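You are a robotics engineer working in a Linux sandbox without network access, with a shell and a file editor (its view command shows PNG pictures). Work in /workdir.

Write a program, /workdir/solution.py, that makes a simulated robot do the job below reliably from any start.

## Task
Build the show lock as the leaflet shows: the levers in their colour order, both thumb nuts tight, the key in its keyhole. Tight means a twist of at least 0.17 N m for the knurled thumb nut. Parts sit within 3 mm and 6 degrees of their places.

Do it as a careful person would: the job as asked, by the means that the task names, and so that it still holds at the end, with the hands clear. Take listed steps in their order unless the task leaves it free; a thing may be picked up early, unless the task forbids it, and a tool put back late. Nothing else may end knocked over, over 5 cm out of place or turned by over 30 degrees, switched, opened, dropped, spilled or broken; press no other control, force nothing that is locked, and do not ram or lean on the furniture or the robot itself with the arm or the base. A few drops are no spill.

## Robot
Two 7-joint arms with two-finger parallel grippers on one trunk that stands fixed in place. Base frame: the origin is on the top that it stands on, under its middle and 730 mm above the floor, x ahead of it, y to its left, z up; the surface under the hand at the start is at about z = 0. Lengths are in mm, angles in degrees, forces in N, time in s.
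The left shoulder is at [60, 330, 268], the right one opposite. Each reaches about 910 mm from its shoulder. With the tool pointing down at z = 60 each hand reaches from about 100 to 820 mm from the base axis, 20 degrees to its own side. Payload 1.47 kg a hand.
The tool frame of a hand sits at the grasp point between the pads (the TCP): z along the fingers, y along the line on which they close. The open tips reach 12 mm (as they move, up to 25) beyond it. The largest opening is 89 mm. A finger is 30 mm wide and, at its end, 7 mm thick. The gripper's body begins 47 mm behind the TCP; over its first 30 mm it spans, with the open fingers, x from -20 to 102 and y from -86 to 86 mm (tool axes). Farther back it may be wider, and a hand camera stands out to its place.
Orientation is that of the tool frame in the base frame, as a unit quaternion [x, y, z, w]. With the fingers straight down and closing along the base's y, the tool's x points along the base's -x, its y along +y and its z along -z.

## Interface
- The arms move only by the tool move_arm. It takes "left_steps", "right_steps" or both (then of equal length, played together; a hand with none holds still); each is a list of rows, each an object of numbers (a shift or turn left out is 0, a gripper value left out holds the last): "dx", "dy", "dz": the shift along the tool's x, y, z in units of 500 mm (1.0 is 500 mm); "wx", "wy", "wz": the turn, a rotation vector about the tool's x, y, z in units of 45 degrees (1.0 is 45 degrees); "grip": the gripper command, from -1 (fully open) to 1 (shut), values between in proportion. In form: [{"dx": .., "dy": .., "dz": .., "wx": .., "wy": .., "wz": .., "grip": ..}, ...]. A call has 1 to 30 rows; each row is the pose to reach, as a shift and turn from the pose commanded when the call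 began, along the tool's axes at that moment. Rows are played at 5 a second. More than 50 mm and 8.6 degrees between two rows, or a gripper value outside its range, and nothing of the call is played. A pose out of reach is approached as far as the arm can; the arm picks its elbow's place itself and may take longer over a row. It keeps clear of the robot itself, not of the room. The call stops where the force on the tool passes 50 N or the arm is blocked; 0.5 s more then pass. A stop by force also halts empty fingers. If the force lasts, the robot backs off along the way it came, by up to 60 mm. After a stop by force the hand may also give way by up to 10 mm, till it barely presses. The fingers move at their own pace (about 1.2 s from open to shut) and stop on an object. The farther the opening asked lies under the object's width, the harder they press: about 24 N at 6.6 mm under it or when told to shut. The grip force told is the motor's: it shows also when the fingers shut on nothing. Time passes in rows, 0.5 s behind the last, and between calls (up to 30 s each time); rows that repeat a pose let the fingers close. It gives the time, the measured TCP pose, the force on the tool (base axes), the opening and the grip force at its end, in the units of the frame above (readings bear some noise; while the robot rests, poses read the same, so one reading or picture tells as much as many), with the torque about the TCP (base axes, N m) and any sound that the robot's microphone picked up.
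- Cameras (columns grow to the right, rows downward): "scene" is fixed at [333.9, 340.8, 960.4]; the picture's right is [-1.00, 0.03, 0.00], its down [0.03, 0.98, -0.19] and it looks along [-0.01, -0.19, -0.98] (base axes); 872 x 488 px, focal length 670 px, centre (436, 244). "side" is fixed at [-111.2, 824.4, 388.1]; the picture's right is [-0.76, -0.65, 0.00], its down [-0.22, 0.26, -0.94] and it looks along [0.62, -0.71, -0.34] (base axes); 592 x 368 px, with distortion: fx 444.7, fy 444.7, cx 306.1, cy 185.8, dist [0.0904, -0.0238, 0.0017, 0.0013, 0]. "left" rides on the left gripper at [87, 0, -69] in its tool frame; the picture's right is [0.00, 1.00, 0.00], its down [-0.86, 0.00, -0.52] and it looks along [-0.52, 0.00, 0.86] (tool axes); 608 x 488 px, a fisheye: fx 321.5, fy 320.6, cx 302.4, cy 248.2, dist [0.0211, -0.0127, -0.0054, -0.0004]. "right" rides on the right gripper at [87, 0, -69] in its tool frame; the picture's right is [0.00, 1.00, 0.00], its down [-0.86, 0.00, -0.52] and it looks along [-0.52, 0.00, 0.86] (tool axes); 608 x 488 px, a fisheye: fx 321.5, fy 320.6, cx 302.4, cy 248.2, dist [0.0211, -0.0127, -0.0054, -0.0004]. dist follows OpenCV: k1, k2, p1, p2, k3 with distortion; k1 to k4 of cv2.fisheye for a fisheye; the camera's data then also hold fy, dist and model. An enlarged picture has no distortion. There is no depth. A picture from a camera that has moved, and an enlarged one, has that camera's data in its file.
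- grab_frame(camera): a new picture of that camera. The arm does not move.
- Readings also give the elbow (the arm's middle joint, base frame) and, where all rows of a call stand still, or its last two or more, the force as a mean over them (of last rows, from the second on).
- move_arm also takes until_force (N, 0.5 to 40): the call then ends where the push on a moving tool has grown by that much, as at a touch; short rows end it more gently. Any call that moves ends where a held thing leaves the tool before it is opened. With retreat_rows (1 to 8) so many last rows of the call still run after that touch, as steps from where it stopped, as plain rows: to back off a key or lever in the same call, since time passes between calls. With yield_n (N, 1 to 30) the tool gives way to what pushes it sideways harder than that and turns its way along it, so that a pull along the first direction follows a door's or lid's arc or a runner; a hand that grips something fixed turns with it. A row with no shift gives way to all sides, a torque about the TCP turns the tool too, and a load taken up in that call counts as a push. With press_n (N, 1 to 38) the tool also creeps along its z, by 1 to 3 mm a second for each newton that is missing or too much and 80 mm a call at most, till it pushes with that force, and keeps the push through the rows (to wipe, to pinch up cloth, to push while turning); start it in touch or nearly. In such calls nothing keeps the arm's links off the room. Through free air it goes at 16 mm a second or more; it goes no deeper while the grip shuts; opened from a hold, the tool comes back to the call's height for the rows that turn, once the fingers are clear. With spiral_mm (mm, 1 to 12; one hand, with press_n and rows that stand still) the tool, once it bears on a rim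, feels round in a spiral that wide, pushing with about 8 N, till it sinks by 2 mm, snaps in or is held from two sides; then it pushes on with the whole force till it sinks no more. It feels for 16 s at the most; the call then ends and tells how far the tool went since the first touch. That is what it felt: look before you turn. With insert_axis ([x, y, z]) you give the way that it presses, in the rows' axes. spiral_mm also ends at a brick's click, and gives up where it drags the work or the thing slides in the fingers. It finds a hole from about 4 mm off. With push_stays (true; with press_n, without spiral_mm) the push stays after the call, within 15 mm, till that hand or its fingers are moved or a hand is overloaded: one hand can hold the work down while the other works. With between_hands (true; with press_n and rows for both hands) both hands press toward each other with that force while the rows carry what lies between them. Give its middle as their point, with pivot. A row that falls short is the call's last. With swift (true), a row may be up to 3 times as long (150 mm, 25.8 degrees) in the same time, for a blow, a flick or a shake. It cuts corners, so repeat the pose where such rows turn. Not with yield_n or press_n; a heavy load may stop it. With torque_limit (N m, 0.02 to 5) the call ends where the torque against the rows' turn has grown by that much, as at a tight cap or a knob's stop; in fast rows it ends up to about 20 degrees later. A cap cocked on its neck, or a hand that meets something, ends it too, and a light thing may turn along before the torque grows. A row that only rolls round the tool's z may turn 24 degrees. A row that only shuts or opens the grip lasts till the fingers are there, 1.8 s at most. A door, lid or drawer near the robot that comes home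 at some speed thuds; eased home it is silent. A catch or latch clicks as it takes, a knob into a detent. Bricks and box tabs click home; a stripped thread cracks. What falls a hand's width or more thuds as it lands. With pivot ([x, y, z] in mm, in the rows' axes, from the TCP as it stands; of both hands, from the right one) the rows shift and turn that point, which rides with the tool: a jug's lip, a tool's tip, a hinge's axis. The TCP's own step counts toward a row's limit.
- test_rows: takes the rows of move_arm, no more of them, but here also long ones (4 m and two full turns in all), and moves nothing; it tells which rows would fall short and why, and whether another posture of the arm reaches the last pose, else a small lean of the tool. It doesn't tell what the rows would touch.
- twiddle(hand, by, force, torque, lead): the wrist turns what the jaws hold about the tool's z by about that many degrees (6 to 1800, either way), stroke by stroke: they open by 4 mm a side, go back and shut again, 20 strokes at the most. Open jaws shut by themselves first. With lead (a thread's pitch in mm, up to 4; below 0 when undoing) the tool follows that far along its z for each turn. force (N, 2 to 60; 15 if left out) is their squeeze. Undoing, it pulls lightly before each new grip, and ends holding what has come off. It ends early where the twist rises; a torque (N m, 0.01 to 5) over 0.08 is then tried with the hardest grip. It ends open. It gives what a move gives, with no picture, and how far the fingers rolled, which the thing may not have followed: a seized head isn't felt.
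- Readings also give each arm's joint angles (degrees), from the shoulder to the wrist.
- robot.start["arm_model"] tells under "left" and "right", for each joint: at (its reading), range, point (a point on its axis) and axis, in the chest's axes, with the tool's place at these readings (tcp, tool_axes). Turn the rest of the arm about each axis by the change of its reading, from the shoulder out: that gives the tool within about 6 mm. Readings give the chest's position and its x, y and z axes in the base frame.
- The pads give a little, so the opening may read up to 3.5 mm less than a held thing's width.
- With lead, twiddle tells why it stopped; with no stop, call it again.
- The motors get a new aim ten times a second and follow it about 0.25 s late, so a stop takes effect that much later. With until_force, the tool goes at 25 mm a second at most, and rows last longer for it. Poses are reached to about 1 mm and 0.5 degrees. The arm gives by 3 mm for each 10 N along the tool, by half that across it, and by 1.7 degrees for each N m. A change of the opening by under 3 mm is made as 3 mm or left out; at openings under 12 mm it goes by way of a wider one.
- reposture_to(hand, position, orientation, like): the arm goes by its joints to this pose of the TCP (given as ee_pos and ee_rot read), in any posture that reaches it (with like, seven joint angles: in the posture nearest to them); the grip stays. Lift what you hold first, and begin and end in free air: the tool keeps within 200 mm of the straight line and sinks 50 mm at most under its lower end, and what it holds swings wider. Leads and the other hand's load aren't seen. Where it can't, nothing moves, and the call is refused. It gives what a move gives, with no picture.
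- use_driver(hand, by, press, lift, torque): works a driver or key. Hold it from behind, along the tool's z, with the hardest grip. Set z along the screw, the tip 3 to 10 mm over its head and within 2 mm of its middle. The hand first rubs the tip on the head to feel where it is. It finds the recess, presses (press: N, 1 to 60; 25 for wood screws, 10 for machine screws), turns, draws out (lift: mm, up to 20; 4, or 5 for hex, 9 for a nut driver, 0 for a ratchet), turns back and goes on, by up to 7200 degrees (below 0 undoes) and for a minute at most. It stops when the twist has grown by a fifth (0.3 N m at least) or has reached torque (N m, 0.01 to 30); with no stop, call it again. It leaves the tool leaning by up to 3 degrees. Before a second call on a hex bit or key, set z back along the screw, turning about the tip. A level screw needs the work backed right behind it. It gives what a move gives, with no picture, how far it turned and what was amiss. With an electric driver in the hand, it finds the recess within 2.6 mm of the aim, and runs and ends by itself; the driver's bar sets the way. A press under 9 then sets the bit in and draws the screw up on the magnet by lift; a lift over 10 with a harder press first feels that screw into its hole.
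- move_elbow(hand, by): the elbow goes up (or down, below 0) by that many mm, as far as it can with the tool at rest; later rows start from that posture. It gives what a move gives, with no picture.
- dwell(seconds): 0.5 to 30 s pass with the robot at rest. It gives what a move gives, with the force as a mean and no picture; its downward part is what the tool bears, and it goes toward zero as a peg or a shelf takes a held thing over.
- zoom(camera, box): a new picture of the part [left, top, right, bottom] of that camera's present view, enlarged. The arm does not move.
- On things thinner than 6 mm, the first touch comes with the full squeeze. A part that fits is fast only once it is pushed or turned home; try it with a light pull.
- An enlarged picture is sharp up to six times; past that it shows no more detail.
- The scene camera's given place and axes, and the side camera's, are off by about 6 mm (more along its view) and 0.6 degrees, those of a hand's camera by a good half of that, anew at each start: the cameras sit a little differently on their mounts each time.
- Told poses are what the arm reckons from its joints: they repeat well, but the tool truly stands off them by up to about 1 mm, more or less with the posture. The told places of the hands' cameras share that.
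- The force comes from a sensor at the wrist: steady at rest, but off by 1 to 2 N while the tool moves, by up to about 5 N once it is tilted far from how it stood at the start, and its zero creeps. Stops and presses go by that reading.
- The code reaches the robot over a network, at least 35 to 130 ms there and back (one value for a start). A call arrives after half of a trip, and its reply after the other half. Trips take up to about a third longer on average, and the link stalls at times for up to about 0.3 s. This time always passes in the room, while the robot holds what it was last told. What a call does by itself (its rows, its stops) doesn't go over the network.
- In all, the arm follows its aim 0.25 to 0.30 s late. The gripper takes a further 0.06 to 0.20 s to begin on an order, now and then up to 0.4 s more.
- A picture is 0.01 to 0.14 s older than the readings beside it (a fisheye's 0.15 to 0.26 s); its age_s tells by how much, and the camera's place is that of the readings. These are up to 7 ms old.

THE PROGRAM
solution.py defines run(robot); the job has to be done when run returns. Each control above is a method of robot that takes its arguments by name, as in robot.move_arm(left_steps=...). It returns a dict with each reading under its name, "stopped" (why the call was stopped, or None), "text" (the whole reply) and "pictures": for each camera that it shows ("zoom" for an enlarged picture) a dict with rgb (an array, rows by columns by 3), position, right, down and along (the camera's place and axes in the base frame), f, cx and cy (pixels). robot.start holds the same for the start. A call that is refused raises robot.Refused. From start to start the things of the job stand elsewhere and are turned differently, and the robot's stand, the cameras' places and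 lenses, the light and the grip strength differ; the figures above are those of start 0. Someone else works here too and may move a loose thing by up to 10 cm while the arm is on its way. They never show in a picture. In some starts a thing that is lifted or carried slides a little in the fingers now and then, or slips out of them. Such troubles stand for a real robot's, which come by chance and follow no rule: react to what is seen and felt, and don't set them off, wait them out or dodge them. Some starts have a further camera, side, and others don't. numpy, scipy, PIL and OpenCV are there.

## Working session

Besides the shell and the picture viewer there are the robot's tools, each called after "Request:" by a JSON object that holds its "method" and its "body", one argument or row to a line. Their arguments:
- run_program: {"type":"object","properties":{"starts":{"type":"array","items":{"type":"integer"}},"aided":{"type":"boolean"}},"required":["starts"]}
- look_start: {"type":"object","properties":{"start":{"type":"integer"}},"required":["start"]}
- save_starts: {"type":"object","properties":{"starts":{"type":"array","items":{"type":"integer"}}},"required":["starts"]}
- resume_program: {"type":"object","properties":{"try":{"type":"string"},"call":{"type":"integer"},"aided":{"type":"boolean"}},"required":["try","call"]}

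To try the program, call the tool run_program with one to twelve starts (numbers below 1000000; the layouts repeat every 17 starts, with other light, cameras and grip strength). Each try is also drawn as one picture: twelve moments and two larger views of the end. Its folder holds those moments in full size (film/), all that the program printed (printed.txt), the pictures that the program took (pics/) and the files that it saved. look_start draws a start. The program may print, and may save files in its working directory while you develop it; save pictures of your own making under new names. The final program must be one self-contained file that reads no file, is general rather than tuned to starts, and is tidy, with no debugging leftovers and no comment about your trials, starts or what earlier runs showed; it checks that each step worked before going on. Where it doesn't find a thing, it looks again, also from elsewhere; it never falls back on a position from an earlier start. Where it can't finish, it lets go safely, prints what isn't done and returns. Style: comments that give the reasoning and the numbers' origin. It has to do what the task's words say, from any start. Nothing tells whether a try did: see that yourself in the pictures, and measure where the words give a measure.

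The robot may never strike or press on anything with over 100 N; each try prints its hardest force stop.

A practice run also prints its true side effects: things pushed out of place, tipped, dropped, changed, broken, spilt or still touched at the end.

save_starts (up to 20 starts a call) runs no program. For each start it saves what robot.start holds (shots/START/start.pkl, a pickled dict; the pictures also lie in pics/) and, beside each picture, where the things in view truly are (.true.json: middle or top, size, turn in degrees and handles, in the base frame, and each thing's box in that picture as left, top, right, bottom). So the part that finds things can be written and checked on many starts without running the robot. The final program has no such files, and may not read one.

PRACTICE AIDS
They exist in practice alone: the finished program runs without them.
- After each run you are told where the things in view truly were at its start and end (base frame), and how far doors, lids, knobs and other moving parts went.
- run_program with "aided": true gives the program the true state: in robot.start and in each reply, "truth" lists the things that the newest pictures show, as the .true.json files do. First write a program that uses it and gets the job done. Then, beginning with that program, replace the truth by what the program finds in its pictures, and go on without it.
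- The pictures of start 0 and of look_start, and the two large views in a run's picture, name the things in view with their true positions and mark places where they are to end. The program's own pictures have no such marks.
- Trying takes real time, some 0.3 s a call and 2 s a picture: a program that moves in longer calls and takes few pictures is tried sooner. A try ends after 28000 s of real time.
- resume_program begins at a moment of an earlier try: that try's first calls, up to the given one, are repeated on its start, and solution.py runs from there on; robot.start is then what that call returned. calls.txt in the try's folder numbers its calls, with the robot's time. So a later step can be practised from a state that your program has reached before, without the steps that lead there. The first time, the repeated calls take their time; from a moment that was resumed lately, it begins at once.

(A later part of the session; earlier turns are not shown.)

View /workdir/m.png

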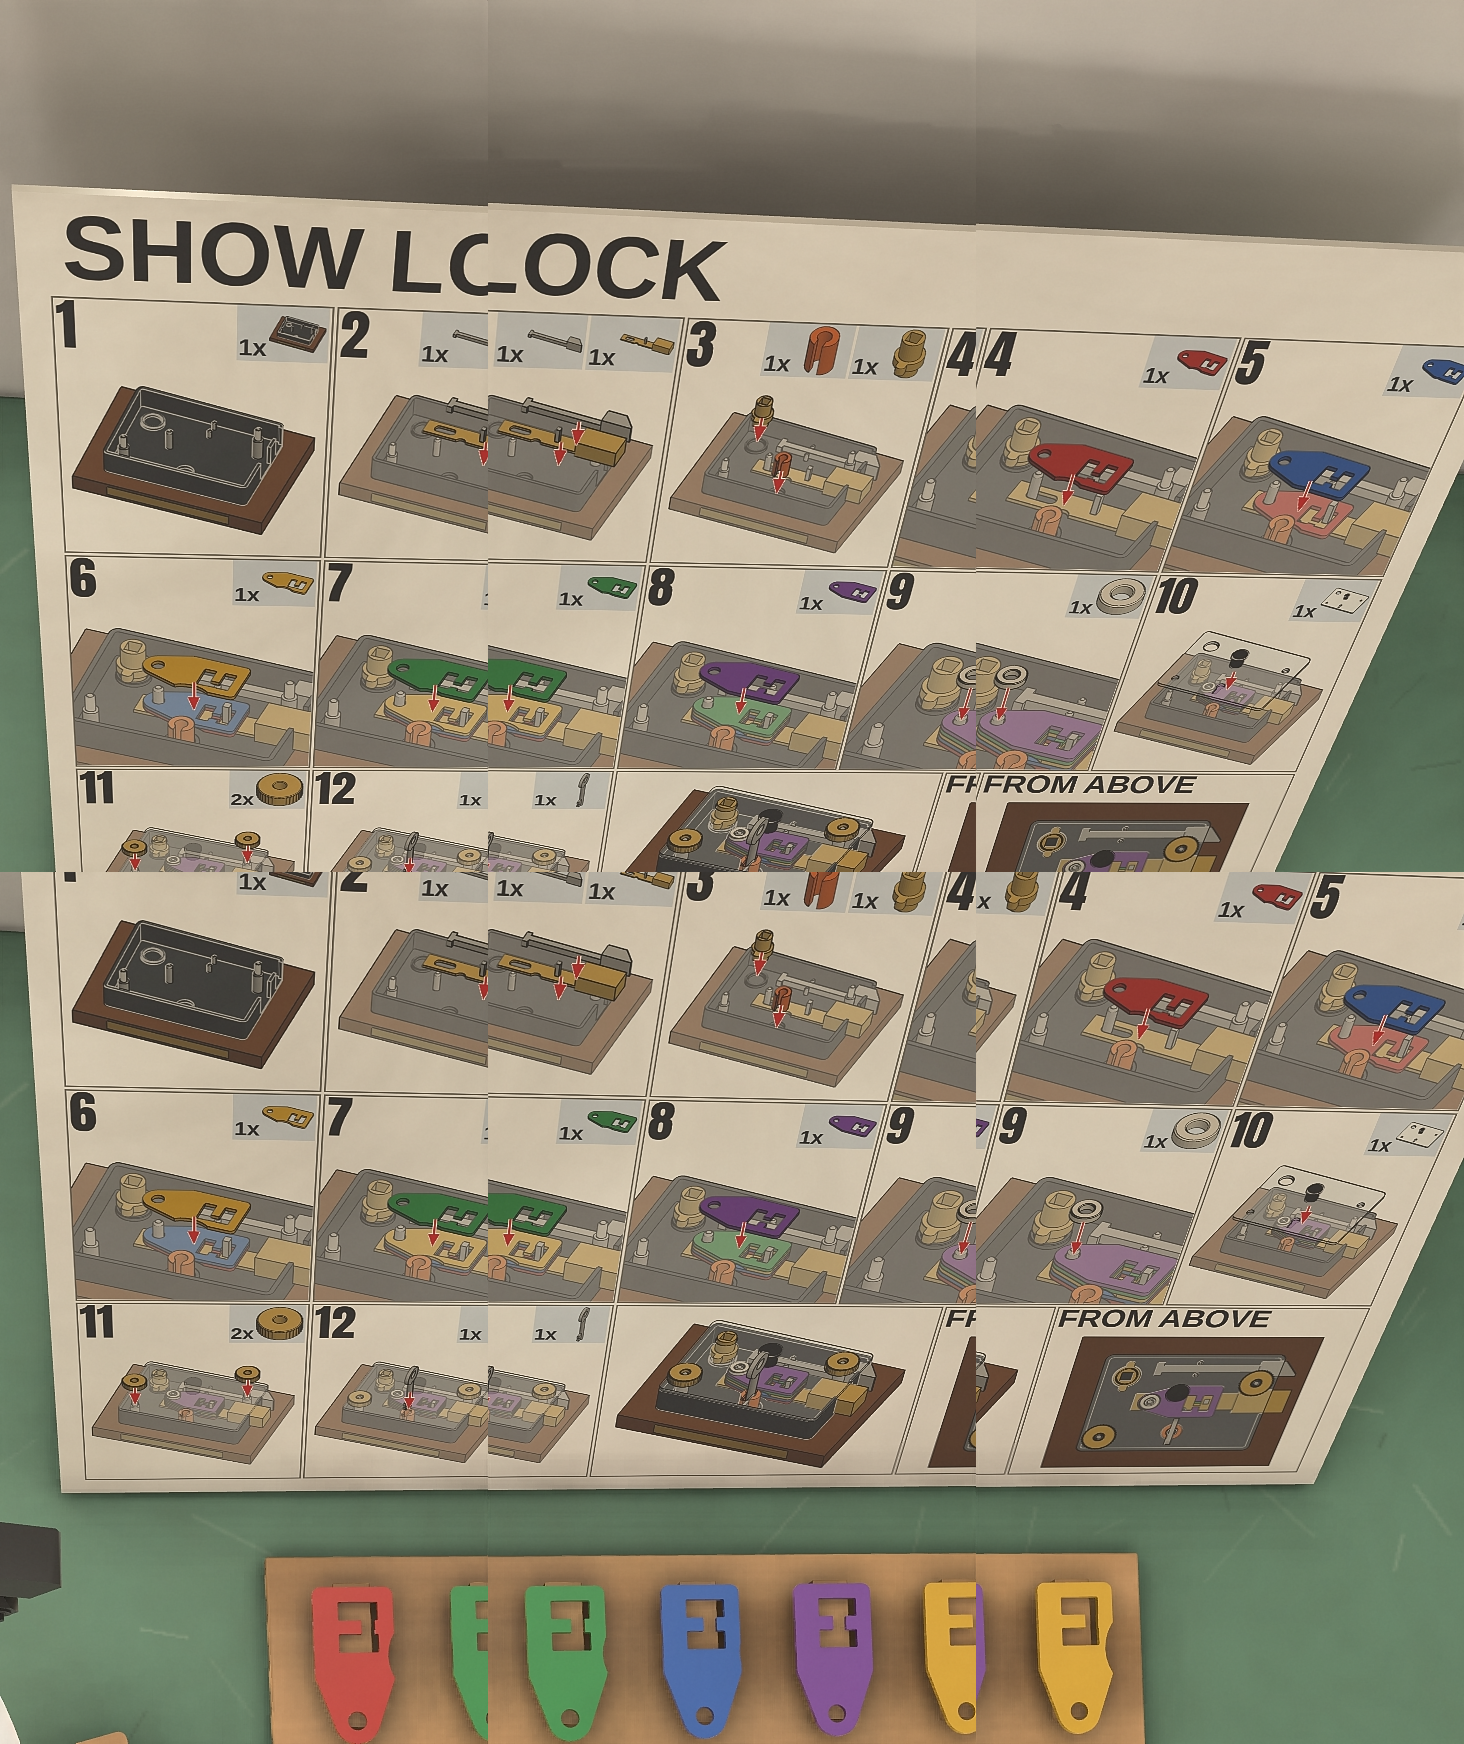

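View /workdir/runs/002_start0/a_left.png

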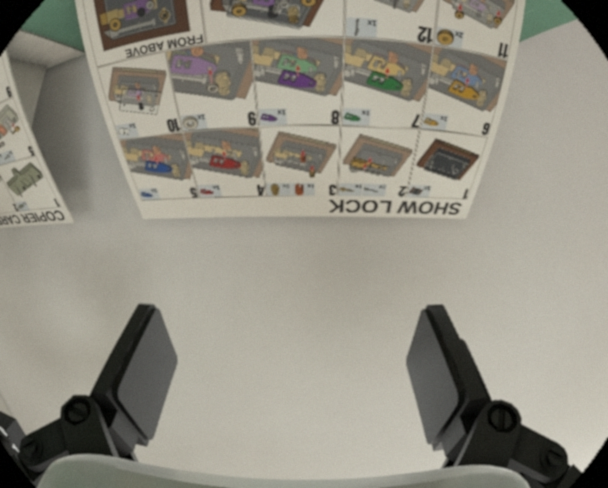

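```bash
mkdir -p /workdir/dev; cd /workdir; cat > dev/probe_lib.py <<'E'
import numpy as np, pickle, json, time
from scipy.spatial.transform import Rotation as Rot
from PIL import Image
import cv2

def down(yaw):
    return Rot.from_euler('z',yaw,degrees=True)*Rot.from_quat([0,1,0,0])
CAM_P=np.array([86.5,0,-69.5])
CAM_R=np.array([[0,1,0],[-0.8556,0,-0.5176],[-0.5176,0,0.8556]]).T
def project(p,X):
    d=np.atleast_2d(X)-p['position']
    x,y,z=d@p['right'],d@p['down'],d@p['along']
    if p.get('model')=='fisheye':
        r=np.hypot(x,y)+1e-9; th=np.arctan2(r,z); k=p['dist']
        td=th*(1+k[0]*th**2+k[1]*th**4+k[2]*th**6+k[3]*th**8)
        return np.c_[p['cx']+p['f']*td*x/r,p['cy']+p['fy']*td*y/r]
    return np.c_[p['cx']+p['f']*x/z,p['cy']+p['f']*y/z]
class P:
    def __init__(s,robot):
        s.r=robot; s.last=robot.start; s.pic={}
    def save(s,name,p):
        Image.fromarray(p['rgb']).save(f'{name}.png'); pickle.dump(p,open(f'{name}.pkl','wb'))
    def repo(s,hand,pos,R,like=None):
        kw={} if like is None else {'like':like}
        s.last=s.r.reposture_to(hand=hand,position=[float(v) for v in pos],orientation=[float(v) for v in R.as_quat()],**kw)
        return s.last
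    def view(s,hand,target,dist,yaw,tilt=0):
        # camera looks at target from dist; tilt 0 = straight down
        R=down(yaw)*Rot.from_euler('y',31.17-tilt,degrees=True)
        al=R.apply(CAM_R[:,2])
        pos=np.array(target)-al*dist-R.apply(CAM_P)
        return s.repo(hand,pos,R)
    def zoom(s,hand,name,target,z):
        if hand not in s.pic or True:
            l=s.last; R=Rot.from_quat(l[hand+'_ee_rot']); M=R.as_matrix()@CAM_R
            p=dict(s.r.start['pictures'][hand]); p['position']=np.array(l[hand+'_ee_pos'])+R.apply(CAM_P)
            p['right'],p['down'],p['along']=M.T
        u,v=project(p,target)[0]; w,h=304/z,244/z
        r=s.r.zoom(camera=hand,box=[float(u-w),float(v-h),float(u+w),float(v+h)])
        q=r['pictures']['zoom']; s.save(name,q)
        return q,r
E
cat dev/probe_lib.py > solution.py; cat >> solution.py <<'E'
def run(robot):
    b=P(robot)
    b.repo('right',[300,-300,330],down(0))
    T={t['name']:t for t in robot.start['truth']}
    c=np.array([297,143,25.])
    t0=time.time()
    r=b.view('left',c,230,17); print(r['text'],time.time()-t0)
    q,r=b.zoom('left','case_top',c,2.2); print(r['text'],{k:v for k,v in q.items() if k!='rgb'},time.time()-t0)
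    for i,(dx,dy) in enumerate([(-32,-22),(32,-22),(-32,22),(32,22)]):
        t=c+Rot.from_euler('z',17,degrees=True).apply([dx,dy,0])
        q,r=b.zoom('left',f'case_top{i}',t,5); print(r['text'],{k:v for k,v in q.items() if k!='rgb'},time.time()-t0)
    for yaw in (17,107,-73,197):
        try:
            b.view('left',c,250,yaw,40)
            b.zoom('left',f'case_{yaw}',c,2.8)
        except robot.Refused as e: print(yaw,e)
    r=robot.move_arm(left_steps=[{'dz':-0.02}]); print(r.keys(),r['pictures'].keys(),time.time()-t0)
E
```

```text
(no output)
```

Request:
{"method": "run_program", "body": {
  "starts": [0],
  "aided": true
}}

```text
start 0: the program ran to its end; ended at 21 s after 16 calls; force stops 0; side effects: none; picture: runs/003_start0/film.png
truly, at the start (base frame, mm): show lock case middle [297.0, 143.0, 31.0], turned 17.0 degrees; lock bolt middle [237.0, 355.0, 10.0], turned 2.0 degrees; red lock lever middle [473.0, 252.0, 20.0], turned 1.0 degrees; blue lock lever middle [475.0, 148.0, 20.0], turned 1.0 degrees; gold lock lever middle [477.0, 44.0, 20.0], turned 1.0 degrees; green lock lever middle [474.0, 200.0, 20.0], turned 1.0 degrees; purple lock lever middle [476.0, 96.0, 20.0], turned 1.0 degrees; pivot collar middle [249.0, -11.0, 21.0], turned -89.0 degrees; latch bar middle [203.0, 405.0, 10.0], turned -4.0 degrees; handle follower middle [272.0, 264.0, 16.0], turned 77.0 degrees; keyway sleeve middle [98.0, 82.0, 12.0], turned -179.0 degrees; clear lock cover middle [335.0, -47.0, 30.0], turned 93.0 degrees; show lock key middle [423.0, 353.0, 45.0], turned -74.0 degrees; knurled thumb nut middle [293.0, 411.0, 7.0], turned 116.0 degrees; knurled thumb nut middle [195.0, 269.0, 7.0], turned -70.0 degrees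; cover rest middle [364.0, -38.0, 9.0], turned -84.0 degrees
truly, at the end (base frame, mm): show lock case middle [297.0, 143.0, 31.0], turned 17.0 degrees; lock bolt middle [237.0, 355.0, 10.0], turned 2.0 degrees; red lock lever middle [473.0, 252.0, 20.0], turned 1.0 degrees; blue lock lever middle [475.0, 148.0, 20.0], turned 1.0 degrees; gold lock lever middle [477.0, 44.0, 20.0], turned 1.0 degrees; green lock lever middle [474.0, 200.0, 20.0], turned 1.0 degrees; purple lock lever middle [476.0, 96.0, 20.0], turned 1.0 degrees; pivot collar middle [249.0, -11.0, 21.0], turned -89.0 degrees; latch bar middle [203.0, 405.0, 10.0], turned -4.0 degrees; handle follower middle [272.0, 264.0, 16.0], turned 77.0 degrees; keyway sleeve middle [98.0, 82.0, 12.0], turned -179.0 degrees; clear lock cover middle [335.0, -47.0, 30.0], turned 93.0 degrees; show lock key middle [423.0, 353.0, 45.0], turned -74.0 degrees; knurled thumb nut middle [293.0, 411.0, 7.0], turned 116.0 degrees; knurled thumb nut middle [195.0, 269.0, 7.0], turned -70.0 degrees; lever rack middle [476.0, 148.0, 9.0], turned -89.0 degrees
 [0.08, -0.05, 0.0]
left_finger_gap: 88.7
left_grip_force: 0.1
left_joint angles: [-93.7, -104.9, 62.2, 122.8, 71.2, 150.2, 151.3]
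left_elbow: [125.0, 44.1, 215.9]
right_ee_pos: [300.0, -299.5, 329.6]
right_ee_rot: [0.001, 1.0, 0.002, 0.001]
right_wrist_force: [0.0, 0.1, -0.1]
right_torque: [-0.01, -0.01, 0.01]
right_finger_gap: 88.7
right_grip_force: 0.0
right_joint angles: [43.4, -52.2, -21.4, 137.4, -16.6, 92.5, -150.8]
right_elbow: [-73.1, -482.0, 486.1]
chest position: [0.1, -0.2, 268.0]
chest axes: [[1.0, 0.0, 0.0], [0.0, 1.0, 0.0], [0.0, 0.0, 1.0]] 1.7753233909606934
1.98 times; it has an f, cx and cy of its own {'position': array([296.8, 142.5, 254.1]), 'right': array([-0.2961,  0.9551,  0.0024]), 'down': array([0.9551, 0.2961, 0.0019]), 'along': array([ 0.0011,  0.0028, -1.    ]), 'f': 638.0, 'cx': 305.1, 'cy': 304.5, 'age_s': 0.25} 3.0809593200683594
4.77 times; it has an f, cx and cy of its own {'position': array([296.6, 142.4, 254.4]), 'right': array([-0.2958,  0.9552,  0.0018]), 'down': array([0.9552, 0.2958, 0.0028]), 'along': array([ 0.0022,  0.0025, -1.    ]), 'f': 1532.5, 'cx': 461.3, 'cy': 529.8, 'age_s': 0.245} 4.325296640396118
4.77 times; it has an f, cx and cy of its own {'position': array([296.6, 142.4, 254.5]), 'right': array([-0.2957,  0.9552,  0.0015]), 'down': array([0.9552, 0.2957, 0.0031]), 'along': array([ 0.0025,  0.0023, -1.    ]), 'f': 1532.5, 'cx': 462.0, 'cy': 82.0, 'age_s': 0.241} 5.583528757095337
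4.77 times; it has an f, cx and cy of its own {'position': array([296.6, 142.4, 254.5]), 'right': array([-0.2957,  0.9552,  0.0015]), 'down': array([0.9552, 0.2957, 0.003 ]), 'along': array([ 0.0024,  0.0023, -1.    ]), 'f': 1534.2, 'cx': 149.9, 'cy': 528.6, 'age_s': 0.25} 6.79332160949707
4.77 times; it has an f, cx and cy of its own {'position': array([296.6, 142.4, 254.5]), 'right': array([-0.2957,  0.9552,  0.0016]), 'down': array([0.9552, 0.2957, 0.003 ]), 'along': array([ 0.0024,  0.0024, -1.    ]), 'f': 1532.5, 'cx': 151.8, 'cy': 81.6, 'age_s': 0.225} 7.98436427116394
dict_keys(['stopped', 'text', 'time_s', 'left_ee_pos', 'left_ee_rot', 'left_wrist_force', 'left_torque', 'left_finger_gap', 'left_grip_force', 'left_joint angles', 'left_elbow', 'right_ee_pos', 'right_ee_rot', 'right_wrist_force', 'right_torque', 'right_finger_gap', 'right_grip_force', 'right_joint angles', 'right_elbow', "left joints allow a turn about the tool's z of", 'chest position', 'chest axes', 'truth', 'pictures']) dict_keys([]) 22.74539613723755
```

```bash
cd /workdir; cat > dev/mont.py <<'E'
import sys
from PIL import Image
def mont(files,cols,out='/workdir/m.png',scale=1):
    ims=[Image.open(f).convert('RGB') if isinstance(f,str) else (Image.fromarray(f) if not isinstance(f,Image.Image) else f) for f in files]
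    if scale!=1: ims=[i.resize((int(i.width*scale),int(i.height*scale)),Image.LANCZOS) for i in ims]
    w=max(i.width for i in ims);h=max(i.height for i in ims)
    W=Image.new('RGB',(w*cols,h*((len(ims)+cols-1)//cols)))
    for k,i in enumerate(ims): W.paste(i,((k%cols)*w,(k//cols)*h))
    W.save(out)
if __name__=='__main__':
    mont(sys.argv[2:],int(sys.argv[1]))
E
cd runs/003_start0; python3 ../../dev/mont.py 3 case_top.png case_top0.png case_top2.png case_17.png case_top1.png case_top3.png case_107.png case_-73.png case_197.png; cat calls.txt; grep -i "refus\|allow" printed.txt | head -3 | cut -c1-300
```

```text
1 2.0 s reposture_to
2 4.5 s reposture_to
3 4.6 s zoom
4 4.9 s zoom
5 5.3 s zoom
6 5.6 s zoom
7 5.9 s zoom
8 11.9 s reposture_to
9 12.0 s zoom
10 14.6 s reposture_to
11 14.6 s zoom
12 18.1 s reposture_to
13 18.2 s zoom
14 20.3 s reposture_to
15 20.4 s zoom
16 21.4 s move_arm
dict_keys(['stopped', 'text', 'time_s', 'left_ee_pos', 'left_ee_rot', 'left_wrist_force', 'left_torque', 'left_finger_gap', 'left_grip_force', 'left_joint angles', 'left_elbow', 'right_ee_pos', 'right_ee_rot', 'right_wrist_force', 'right_torque', 'right_finger_gap', 'right_grip_force', 'right_joint 
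```

View /workdir/m.png

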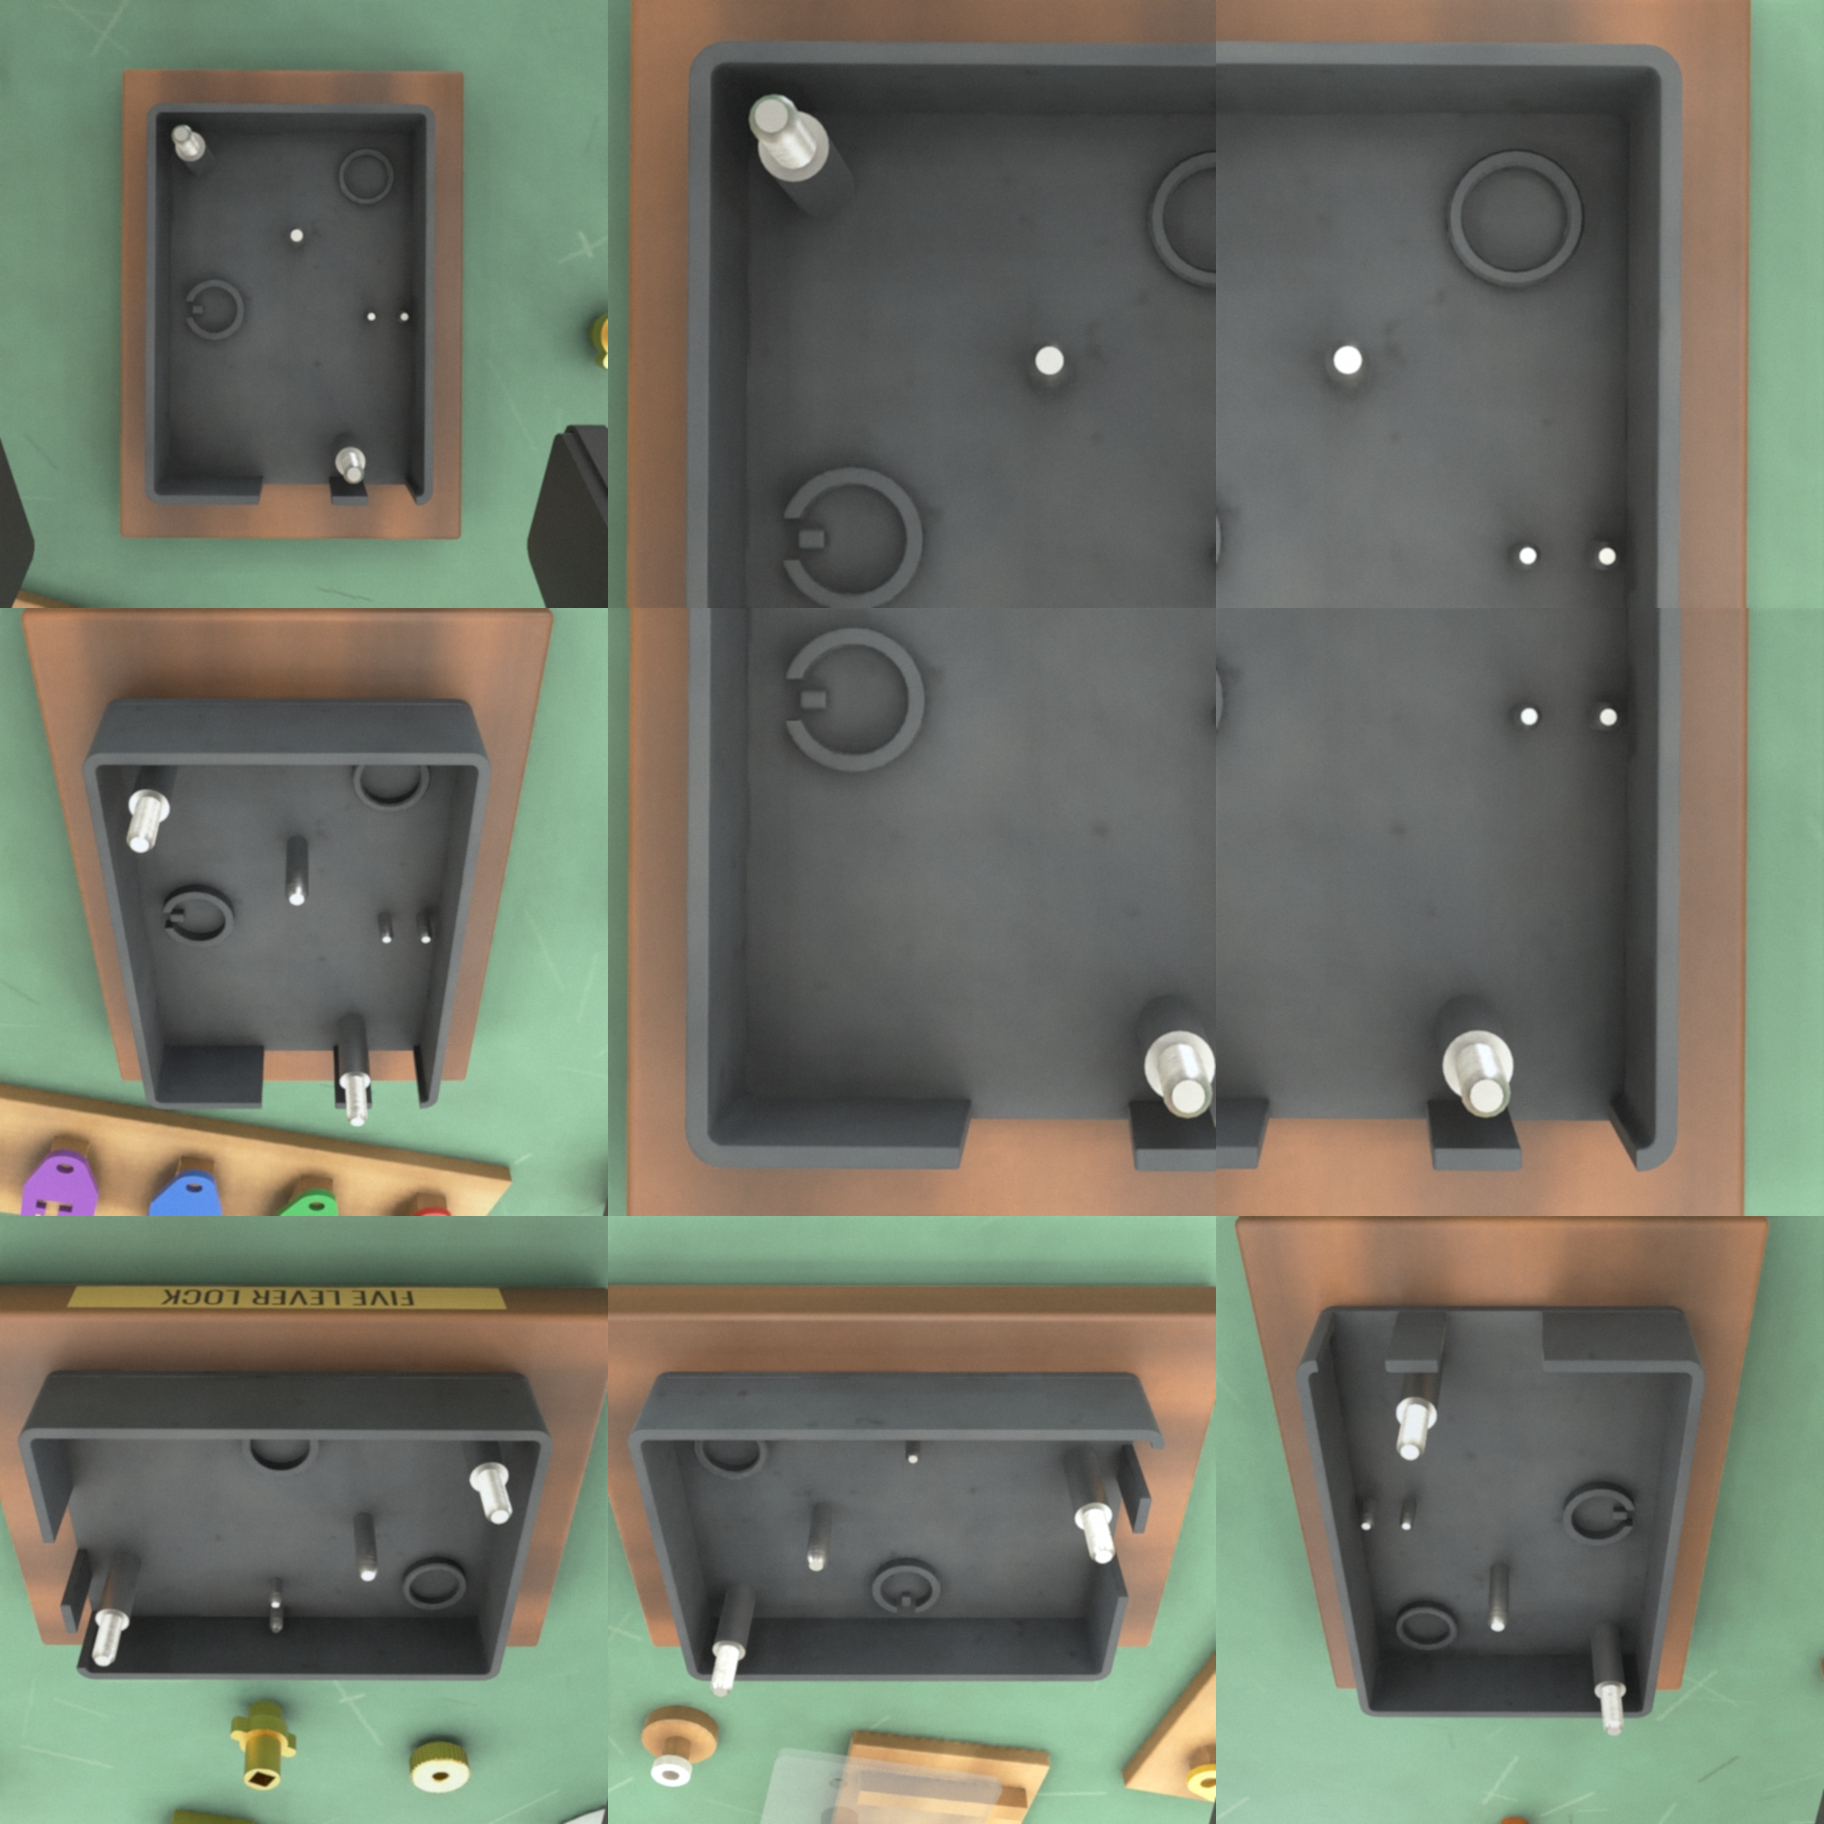

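```bash
cd /workdir; cat >> dev/probe_lib.py <<'E'

class Kin:
    def __init__(s,m,chest):
        s.at=np.array(m['at']); s.pt=np.array(m['point'])+chest; s.ax=np.array(m['axis']); s.ax/=np.linalg.norm(s.ax,axis=1)[:,None]
        s.tcp=np.array(m['tcp'])+chest; s.R=Rot.from_matrix(np.array(m['tool_axes']).T).as_matrix(); s.rng=np.array(m['range'])
    def fk(s,q):
        R=np.eye(3);t=np.zeros(3);P=[];A=[]
        for i in range(7):
            P.append(R@s.pt[i]+t);A.append(R@s.ax[i])
            Q=cv2.Rodrigues(s.ax[i]*np.radians(q[i]-s.at[i]))[0]
            t=R@(s.pt[i]-Q@s.pt[i])+t;R=R@Q
        return R@s.tcp+t,R@s.R,np.array(P),np.array(A)
    def ik(s,pos,R,q):
        q=np.array(q,float)
        for it in range(200):
            p,M,P,A=s.fk(q)
            e=np.r_[(pos-p)/200,cv2.Rodrigues(R@M.T)[0].ravel()]
            J=np.vstack([np.cross(A,p-P).T/200,A.T])
            Ji=J.T@np.linalg.inv(J@J.T+1e-3*np.eye(6))
            n=np.zeros(7); n[2]=-np.radians(q[2])*0.5
            d=Ji@e+(np.eye(7)-np.linalg.pinv(J)@J)@n
            d*=min(1,0.3/np.abs(d).max())
            q=np.clip(q+np.degrees(d),s.rng[:,0]+2,s.rng[:,1]-2)
            if np.abs(d).max()<1e-4:break
        return q,np.linalg.norm(e)
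    def best(s,pos,R):
        b=None
        for q7 in (-120,0,120):
          for q1 in (-60,0,60):
            q,e=s.ik(pos,R,[q1,0,0,100,0,80,q7])
            c=e*1000+abs(q[2])/30+abs(q[4])/60
            if b is None or c<b[0]: b=(c,q,e)
        return b[1],b[2]
_repo=P.repo
def repo(s,hand,pos,R,like=None):
    k=Kin(s.r.start['arm_model'][hand],np.array(s.r.start['chest position']))
    q,e=k.best(np.array(pos,float),R.as_matrix())
    r=_repo(s,hand,pos,R,[float(v) for v in q])
    print(hand,np.round(q),round(e,3),r[hand+'_joint angles'],r[hand+'_elbow'])
    return r
P.repo=repo
E
cat dev/probe_lib.py > solution.py; cat >> solution.py <<'E'
def run(robot):
    b=P(robot)
    b.repo('right',[300,-300,330],down(0))
    T={t['name']:t for t in robot.start['truth']}
    def shots(hand,name,key,z,views,d=200):
        c=np.array(T[key]['centre'])
        for i,(yaw,tilt) in enumerate(views):
            try:
                b.view(hand,c,d,yaw,tilt)
                b.zoom(hand,f'{name}_{i}',c,z)
            except robot.Refused as e: print(name,yaw,e)
    shots('left','bolt','lock bolt',3,[(0,0),(90,45),(-90,45),(180,45)])
    shots('left','latch','latch bar',3.2,[(0,0),(90,45),(-90,45),(180,45)])
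    shots('left','foll','handle follower',6,[(0,0),(0,50),(-90,50),(90,50)])
    shots('left','nut','knurled thumb nut',6,[(0,0),(-90,50)])
    shots('left','key','show lock key',3.5,[(0,0),(16,55),(-74,55),(106,50)],d=220)
    shots('left','red','red lock lever',5,[(0,10),(0,50),(90,50)])
    for c in ('green','blue','purple','gold'):
        shots('left',c,c+' lock lever',5,[(0,10)])
    for i,y in enumerate((40,-20,70)):
        c=np.array([590,y,55.]) 
        b.view('left',c,230,0,50); b.zoom('left',f'leaf_{i}',c,3.2)
    b.repo('left',[300,400,330],down(0))
    shots('right','collar','pivot collar',6,[(0,0),(0,50)])
    shots('right','sleeve','keyway sleeve',6,[(90,0),(90,50),(180,45)])
    shots('right','cover','clear lock cover',2.6,[(0,0),(0,50),(90,50)])
E
```

```text
(no output)
```

Request:
{"method": "run_program", "body": {
  "starts": [0],
  "aided": true
}}

```text
start 0: the program ran to its end; ended at 129 s after 70 calls; force stops 0; side effects: none; picture: runs/004_start0/film.png
truly, at the start (base frame, mm): show lock case middle [297.0, 143.0, 31.0], turned 17.0 degrees; lock bolt middle [237.0, 355.0, 10.0], turned 2.0 degrees; red lock lever middle [473.0, 252.0, 20.0], turned 1.0 degrees; blue lock lever middle [475.0, 148.0, 20.0], turned 1.0 degrees; gold lock lever middle [477.0, 44.0, 20.0], turned 1.0 degrees; green lock lever middle [474.0, 200.0, 20.0], turned 1.0 degrees; purple lock lever middle [476.0, 96.0, 20.0], turned 1.0 degrees; pivot collar middle [249.0, -11.0, 21.0], turned -89.0 degrees; latch bar middle [203.0, 405.0, 10.0], turned -4.0 degrees; handle follower middle [272.0, 264.0, 16.0], turned 77.0 degrees; keyway sleeve middle [98.0, 82.0, 12.0], turned -179.0 degrees; clear lock cover middle [335.0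, -47.0, 30.0], turned 93.0 degrees; show lock key middle [423.0, 353.0, 45.0], turned -74.0 degrees; knurled thumb nut middle [293.0, 411.0, 7.0], turned 116.0 degrees; knurled thumb nut middle [195.0, 269.0, 7.0], turned -70.0 degrees; cover rest middle [364.0, -38.0, 9.0], turned -84.0 degrees
truly, at the end (base frame, mm): show lock case middle [297.0, 143.0, 31.0], turned 17.0 degrees; lock bolt middle [237.0, 355.0, 10.0], turned 2.0 degrees; red lock lever middle [473.0, 252.0, 20.0], turned 1.0 degrees; blue lock lever middle [475.0, 148.0, 20.0], turned 1.0 degrees; gold lock lever middle [477.0, 44.0, 20.0], turned 1.0 degrees; green lock lever middle [474.0, 200.0, 20.0], turned 1.0 degrees; purple lock lever middle [476.0, 96.0, 20.0], turned 1.0 degrees; pivot collar middle [249.0, -11.0, 21.0], turned -89.0 degrees; latch bar middle [203.0, 405.0, 10.0], turned -4.0 degrees; handle follower middle [272.0, 264.0, 16.0], turned 77.0 degrees; keyway sleeve middle [98.0, 82.0, 12.0], turned -179.0 degrees; clear lock cover middle [335.0, -47.0, 30.0], turned 93.0 degrees; show lock key middle [423.0, 353.0, 45.0], turned -74.0 degrees; knurled thumb nut middle [293.0, 411.0, 7.0], turned 116.0 degrees; knurled thumb nut middle [195.0, 269.0, 7.0], turned -70.0 degrees; black ball knob middle [369.0, -161.0, 22.0], turned 90.0 degrees
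  -48.    0.  178.  -15.   28. -150.] 0.0 [2.7, -48.3, -1.4, 178.1, -16.9, 28.3, -148.8] [-124.0, 339.9, 502.2]
left [-28. -11.  -0. 145.  29.  55.  60.] 0.0 [-28.7, -11.0, 1.1, 144.9, 29.1, 54.9, 59.3] [57.1, 327.1, 565.8]
left [ 14.  -3.   0. 134. -19.  60. -49.] 0.0 [2.7, -3.4, 11.3, 134.3, -18.0, 59.9, -49.7] [93.0, 317.9, 564.1]
left [   9.   18.    0.  110.    3.   73. -173.] 0.0 [7.1, 18.4, 1.6, 109.9, 2.9, 72.9, -172.8] [201.1, 310.9, 530.1]
left [  12.  -16.    0.  162.  -14.   16. -155.] 0.0 [12.4, -16.1, -0.7, 162.4, -15.1, 15.7, -154.0] [30.0, 336.9, 563.9]
left [ 25.   8.  -0. 127. -21.  54. -51.] 0.0 [20.9, 8.4, 3.8, 127.3, -21.7, 54.6, -51.0] [147.0, 292.8, 550.0]
left [  14.   20.    0.  107.    5.   73. -168.] 0.0 [11.8, 20.2, 2.6, 107.4, 4.5, 73.0, -167.7] [207.0, 296.7, 525.1]
left [  19.   23.    0.  103.    7.   74. -164.] 0.0 [19.3, 22.9, 0.1, 103.3, 7.0, 73.9, -163.7] [213.0, 276.1, 517.0]
left [  24.   27.    0.   98.    9.   75. -159.] 0.0 [22.2, 26.6, 2.6, 97.9, 7.7, 75.0, -158.6] [223.9, 261.1, 507.1]
left [  29.   31.    0.   91.   10.   77. -155.] 0.0 [26.7, 31.2, 2.6, 90.8, 8.9, 76.8, -154.2] [234.9, 240.0, 492.2]
left [  35.    9.   -0.  123.  -19.   35. -131.] 0.0 [37.5, 8.7, -2.6, 122.4, -18.0, 34.8, -131.5] [138.1, 272.9, 549.9]
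left [  41.   15.   -0.  114.  -20.   39. -125.] 0.0 [41.0, 15.2, -0.3, 113.2, -19.6, 38.8, -125.5] [157.1, 247.0, 537.0]
left [  32.    6.   -0.  127.  -18.   33. -134.] 0.0 [34.3, 5.9, -2.2, 126.4, -18.0, 32.9, -134.1] [128.9, 284.8, 554.1]
left [-16. -45.   0. 137.   0.  88. 164.] 0.0 [-16.9, -45.5, 0.5, 137.5, 0.3, 87.8, 163.2] [-104.0, 280.1, 510.9]
right [  43.   12.    0.  123.   22.   71. -149.] 0.0 [40.8, 11.7, 2.4, 122.5, 21.5, 71.0, -148.2] [143.0, -256.0, 544.0]
right [ 74. -15.   0. 155. -30.  38. -82.] 0.0 [72.3, -14.5, 1.8, 155.3, -29.7, 37.7, -82.7] [52.0, -351.1, 564.9]
sleeve 90 it found no way there; nothing moved
right [ 84. -16.   0. 165.   8.  13. 167.] 0.0 [81.7, -16.0, 3.5, 164.4, 11.4, 13.1, 164.5] [51.9, -359.0, 563.9]
right [ 74.   4.   0. 134.  18.  48.  61.] 0.0 [78.6, 3.9, -5.0, 133.8, 18.4, 47.6, 60.5] [78.9, -260.0, 557.1]
right [  33.   18.    0.  111.   17.   78. -154.] 0.0 [30.2, 18.7, 3.4, 110.7, 15.9, 78.0, -153.6] [182.1, -254.9, 528.9]
right [ 57. -16.   0. 156. -30.  33. -99.] 0.0 [55.8, -16.3, 1.3, 156.5, -29.8, 32.5, -98.8] [40.8, -356.2, 564.0]
right [ 35. -17.  -0. 157.  30.  32. 101.] 0.0 [32.2, -16.5, 3.1, 156.7, 31.0, 32.5, 99.7] [31.1, -345.0, 564.0]
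```

```bash
cd /workdir/runs/004_start0; ls *.png | tr '\n' ' '; python3 ../../dev/mont.py 3 bolt_*.png latch_*.png; cp ../../m.png ../../m0.png;  python3 ../../dev/mont.py 3 foll_*.png nut_*.png collar_*.png sleeve_1.png;  cp ../../m.png ../../m1.png
```

```text
blue_0.png bolt_0.png bolt_1.png bolt_2.png bolt_3.png collar_0.png collar_1.png cover_0.png cover_1.png cover_2.png film.png foll_0.png foll_2.png foll_3.png gold_0.png green_0.png key_0.png key_1.png key_2.png key_3.png latch_0.png latch_2.png latch_3.png leaf_0.png leaf_1.png leaf_2.png nut_0.png purple_0.png red_0.png red_1.png red_2.png sleeve_1.png sleeve_2.png 
```

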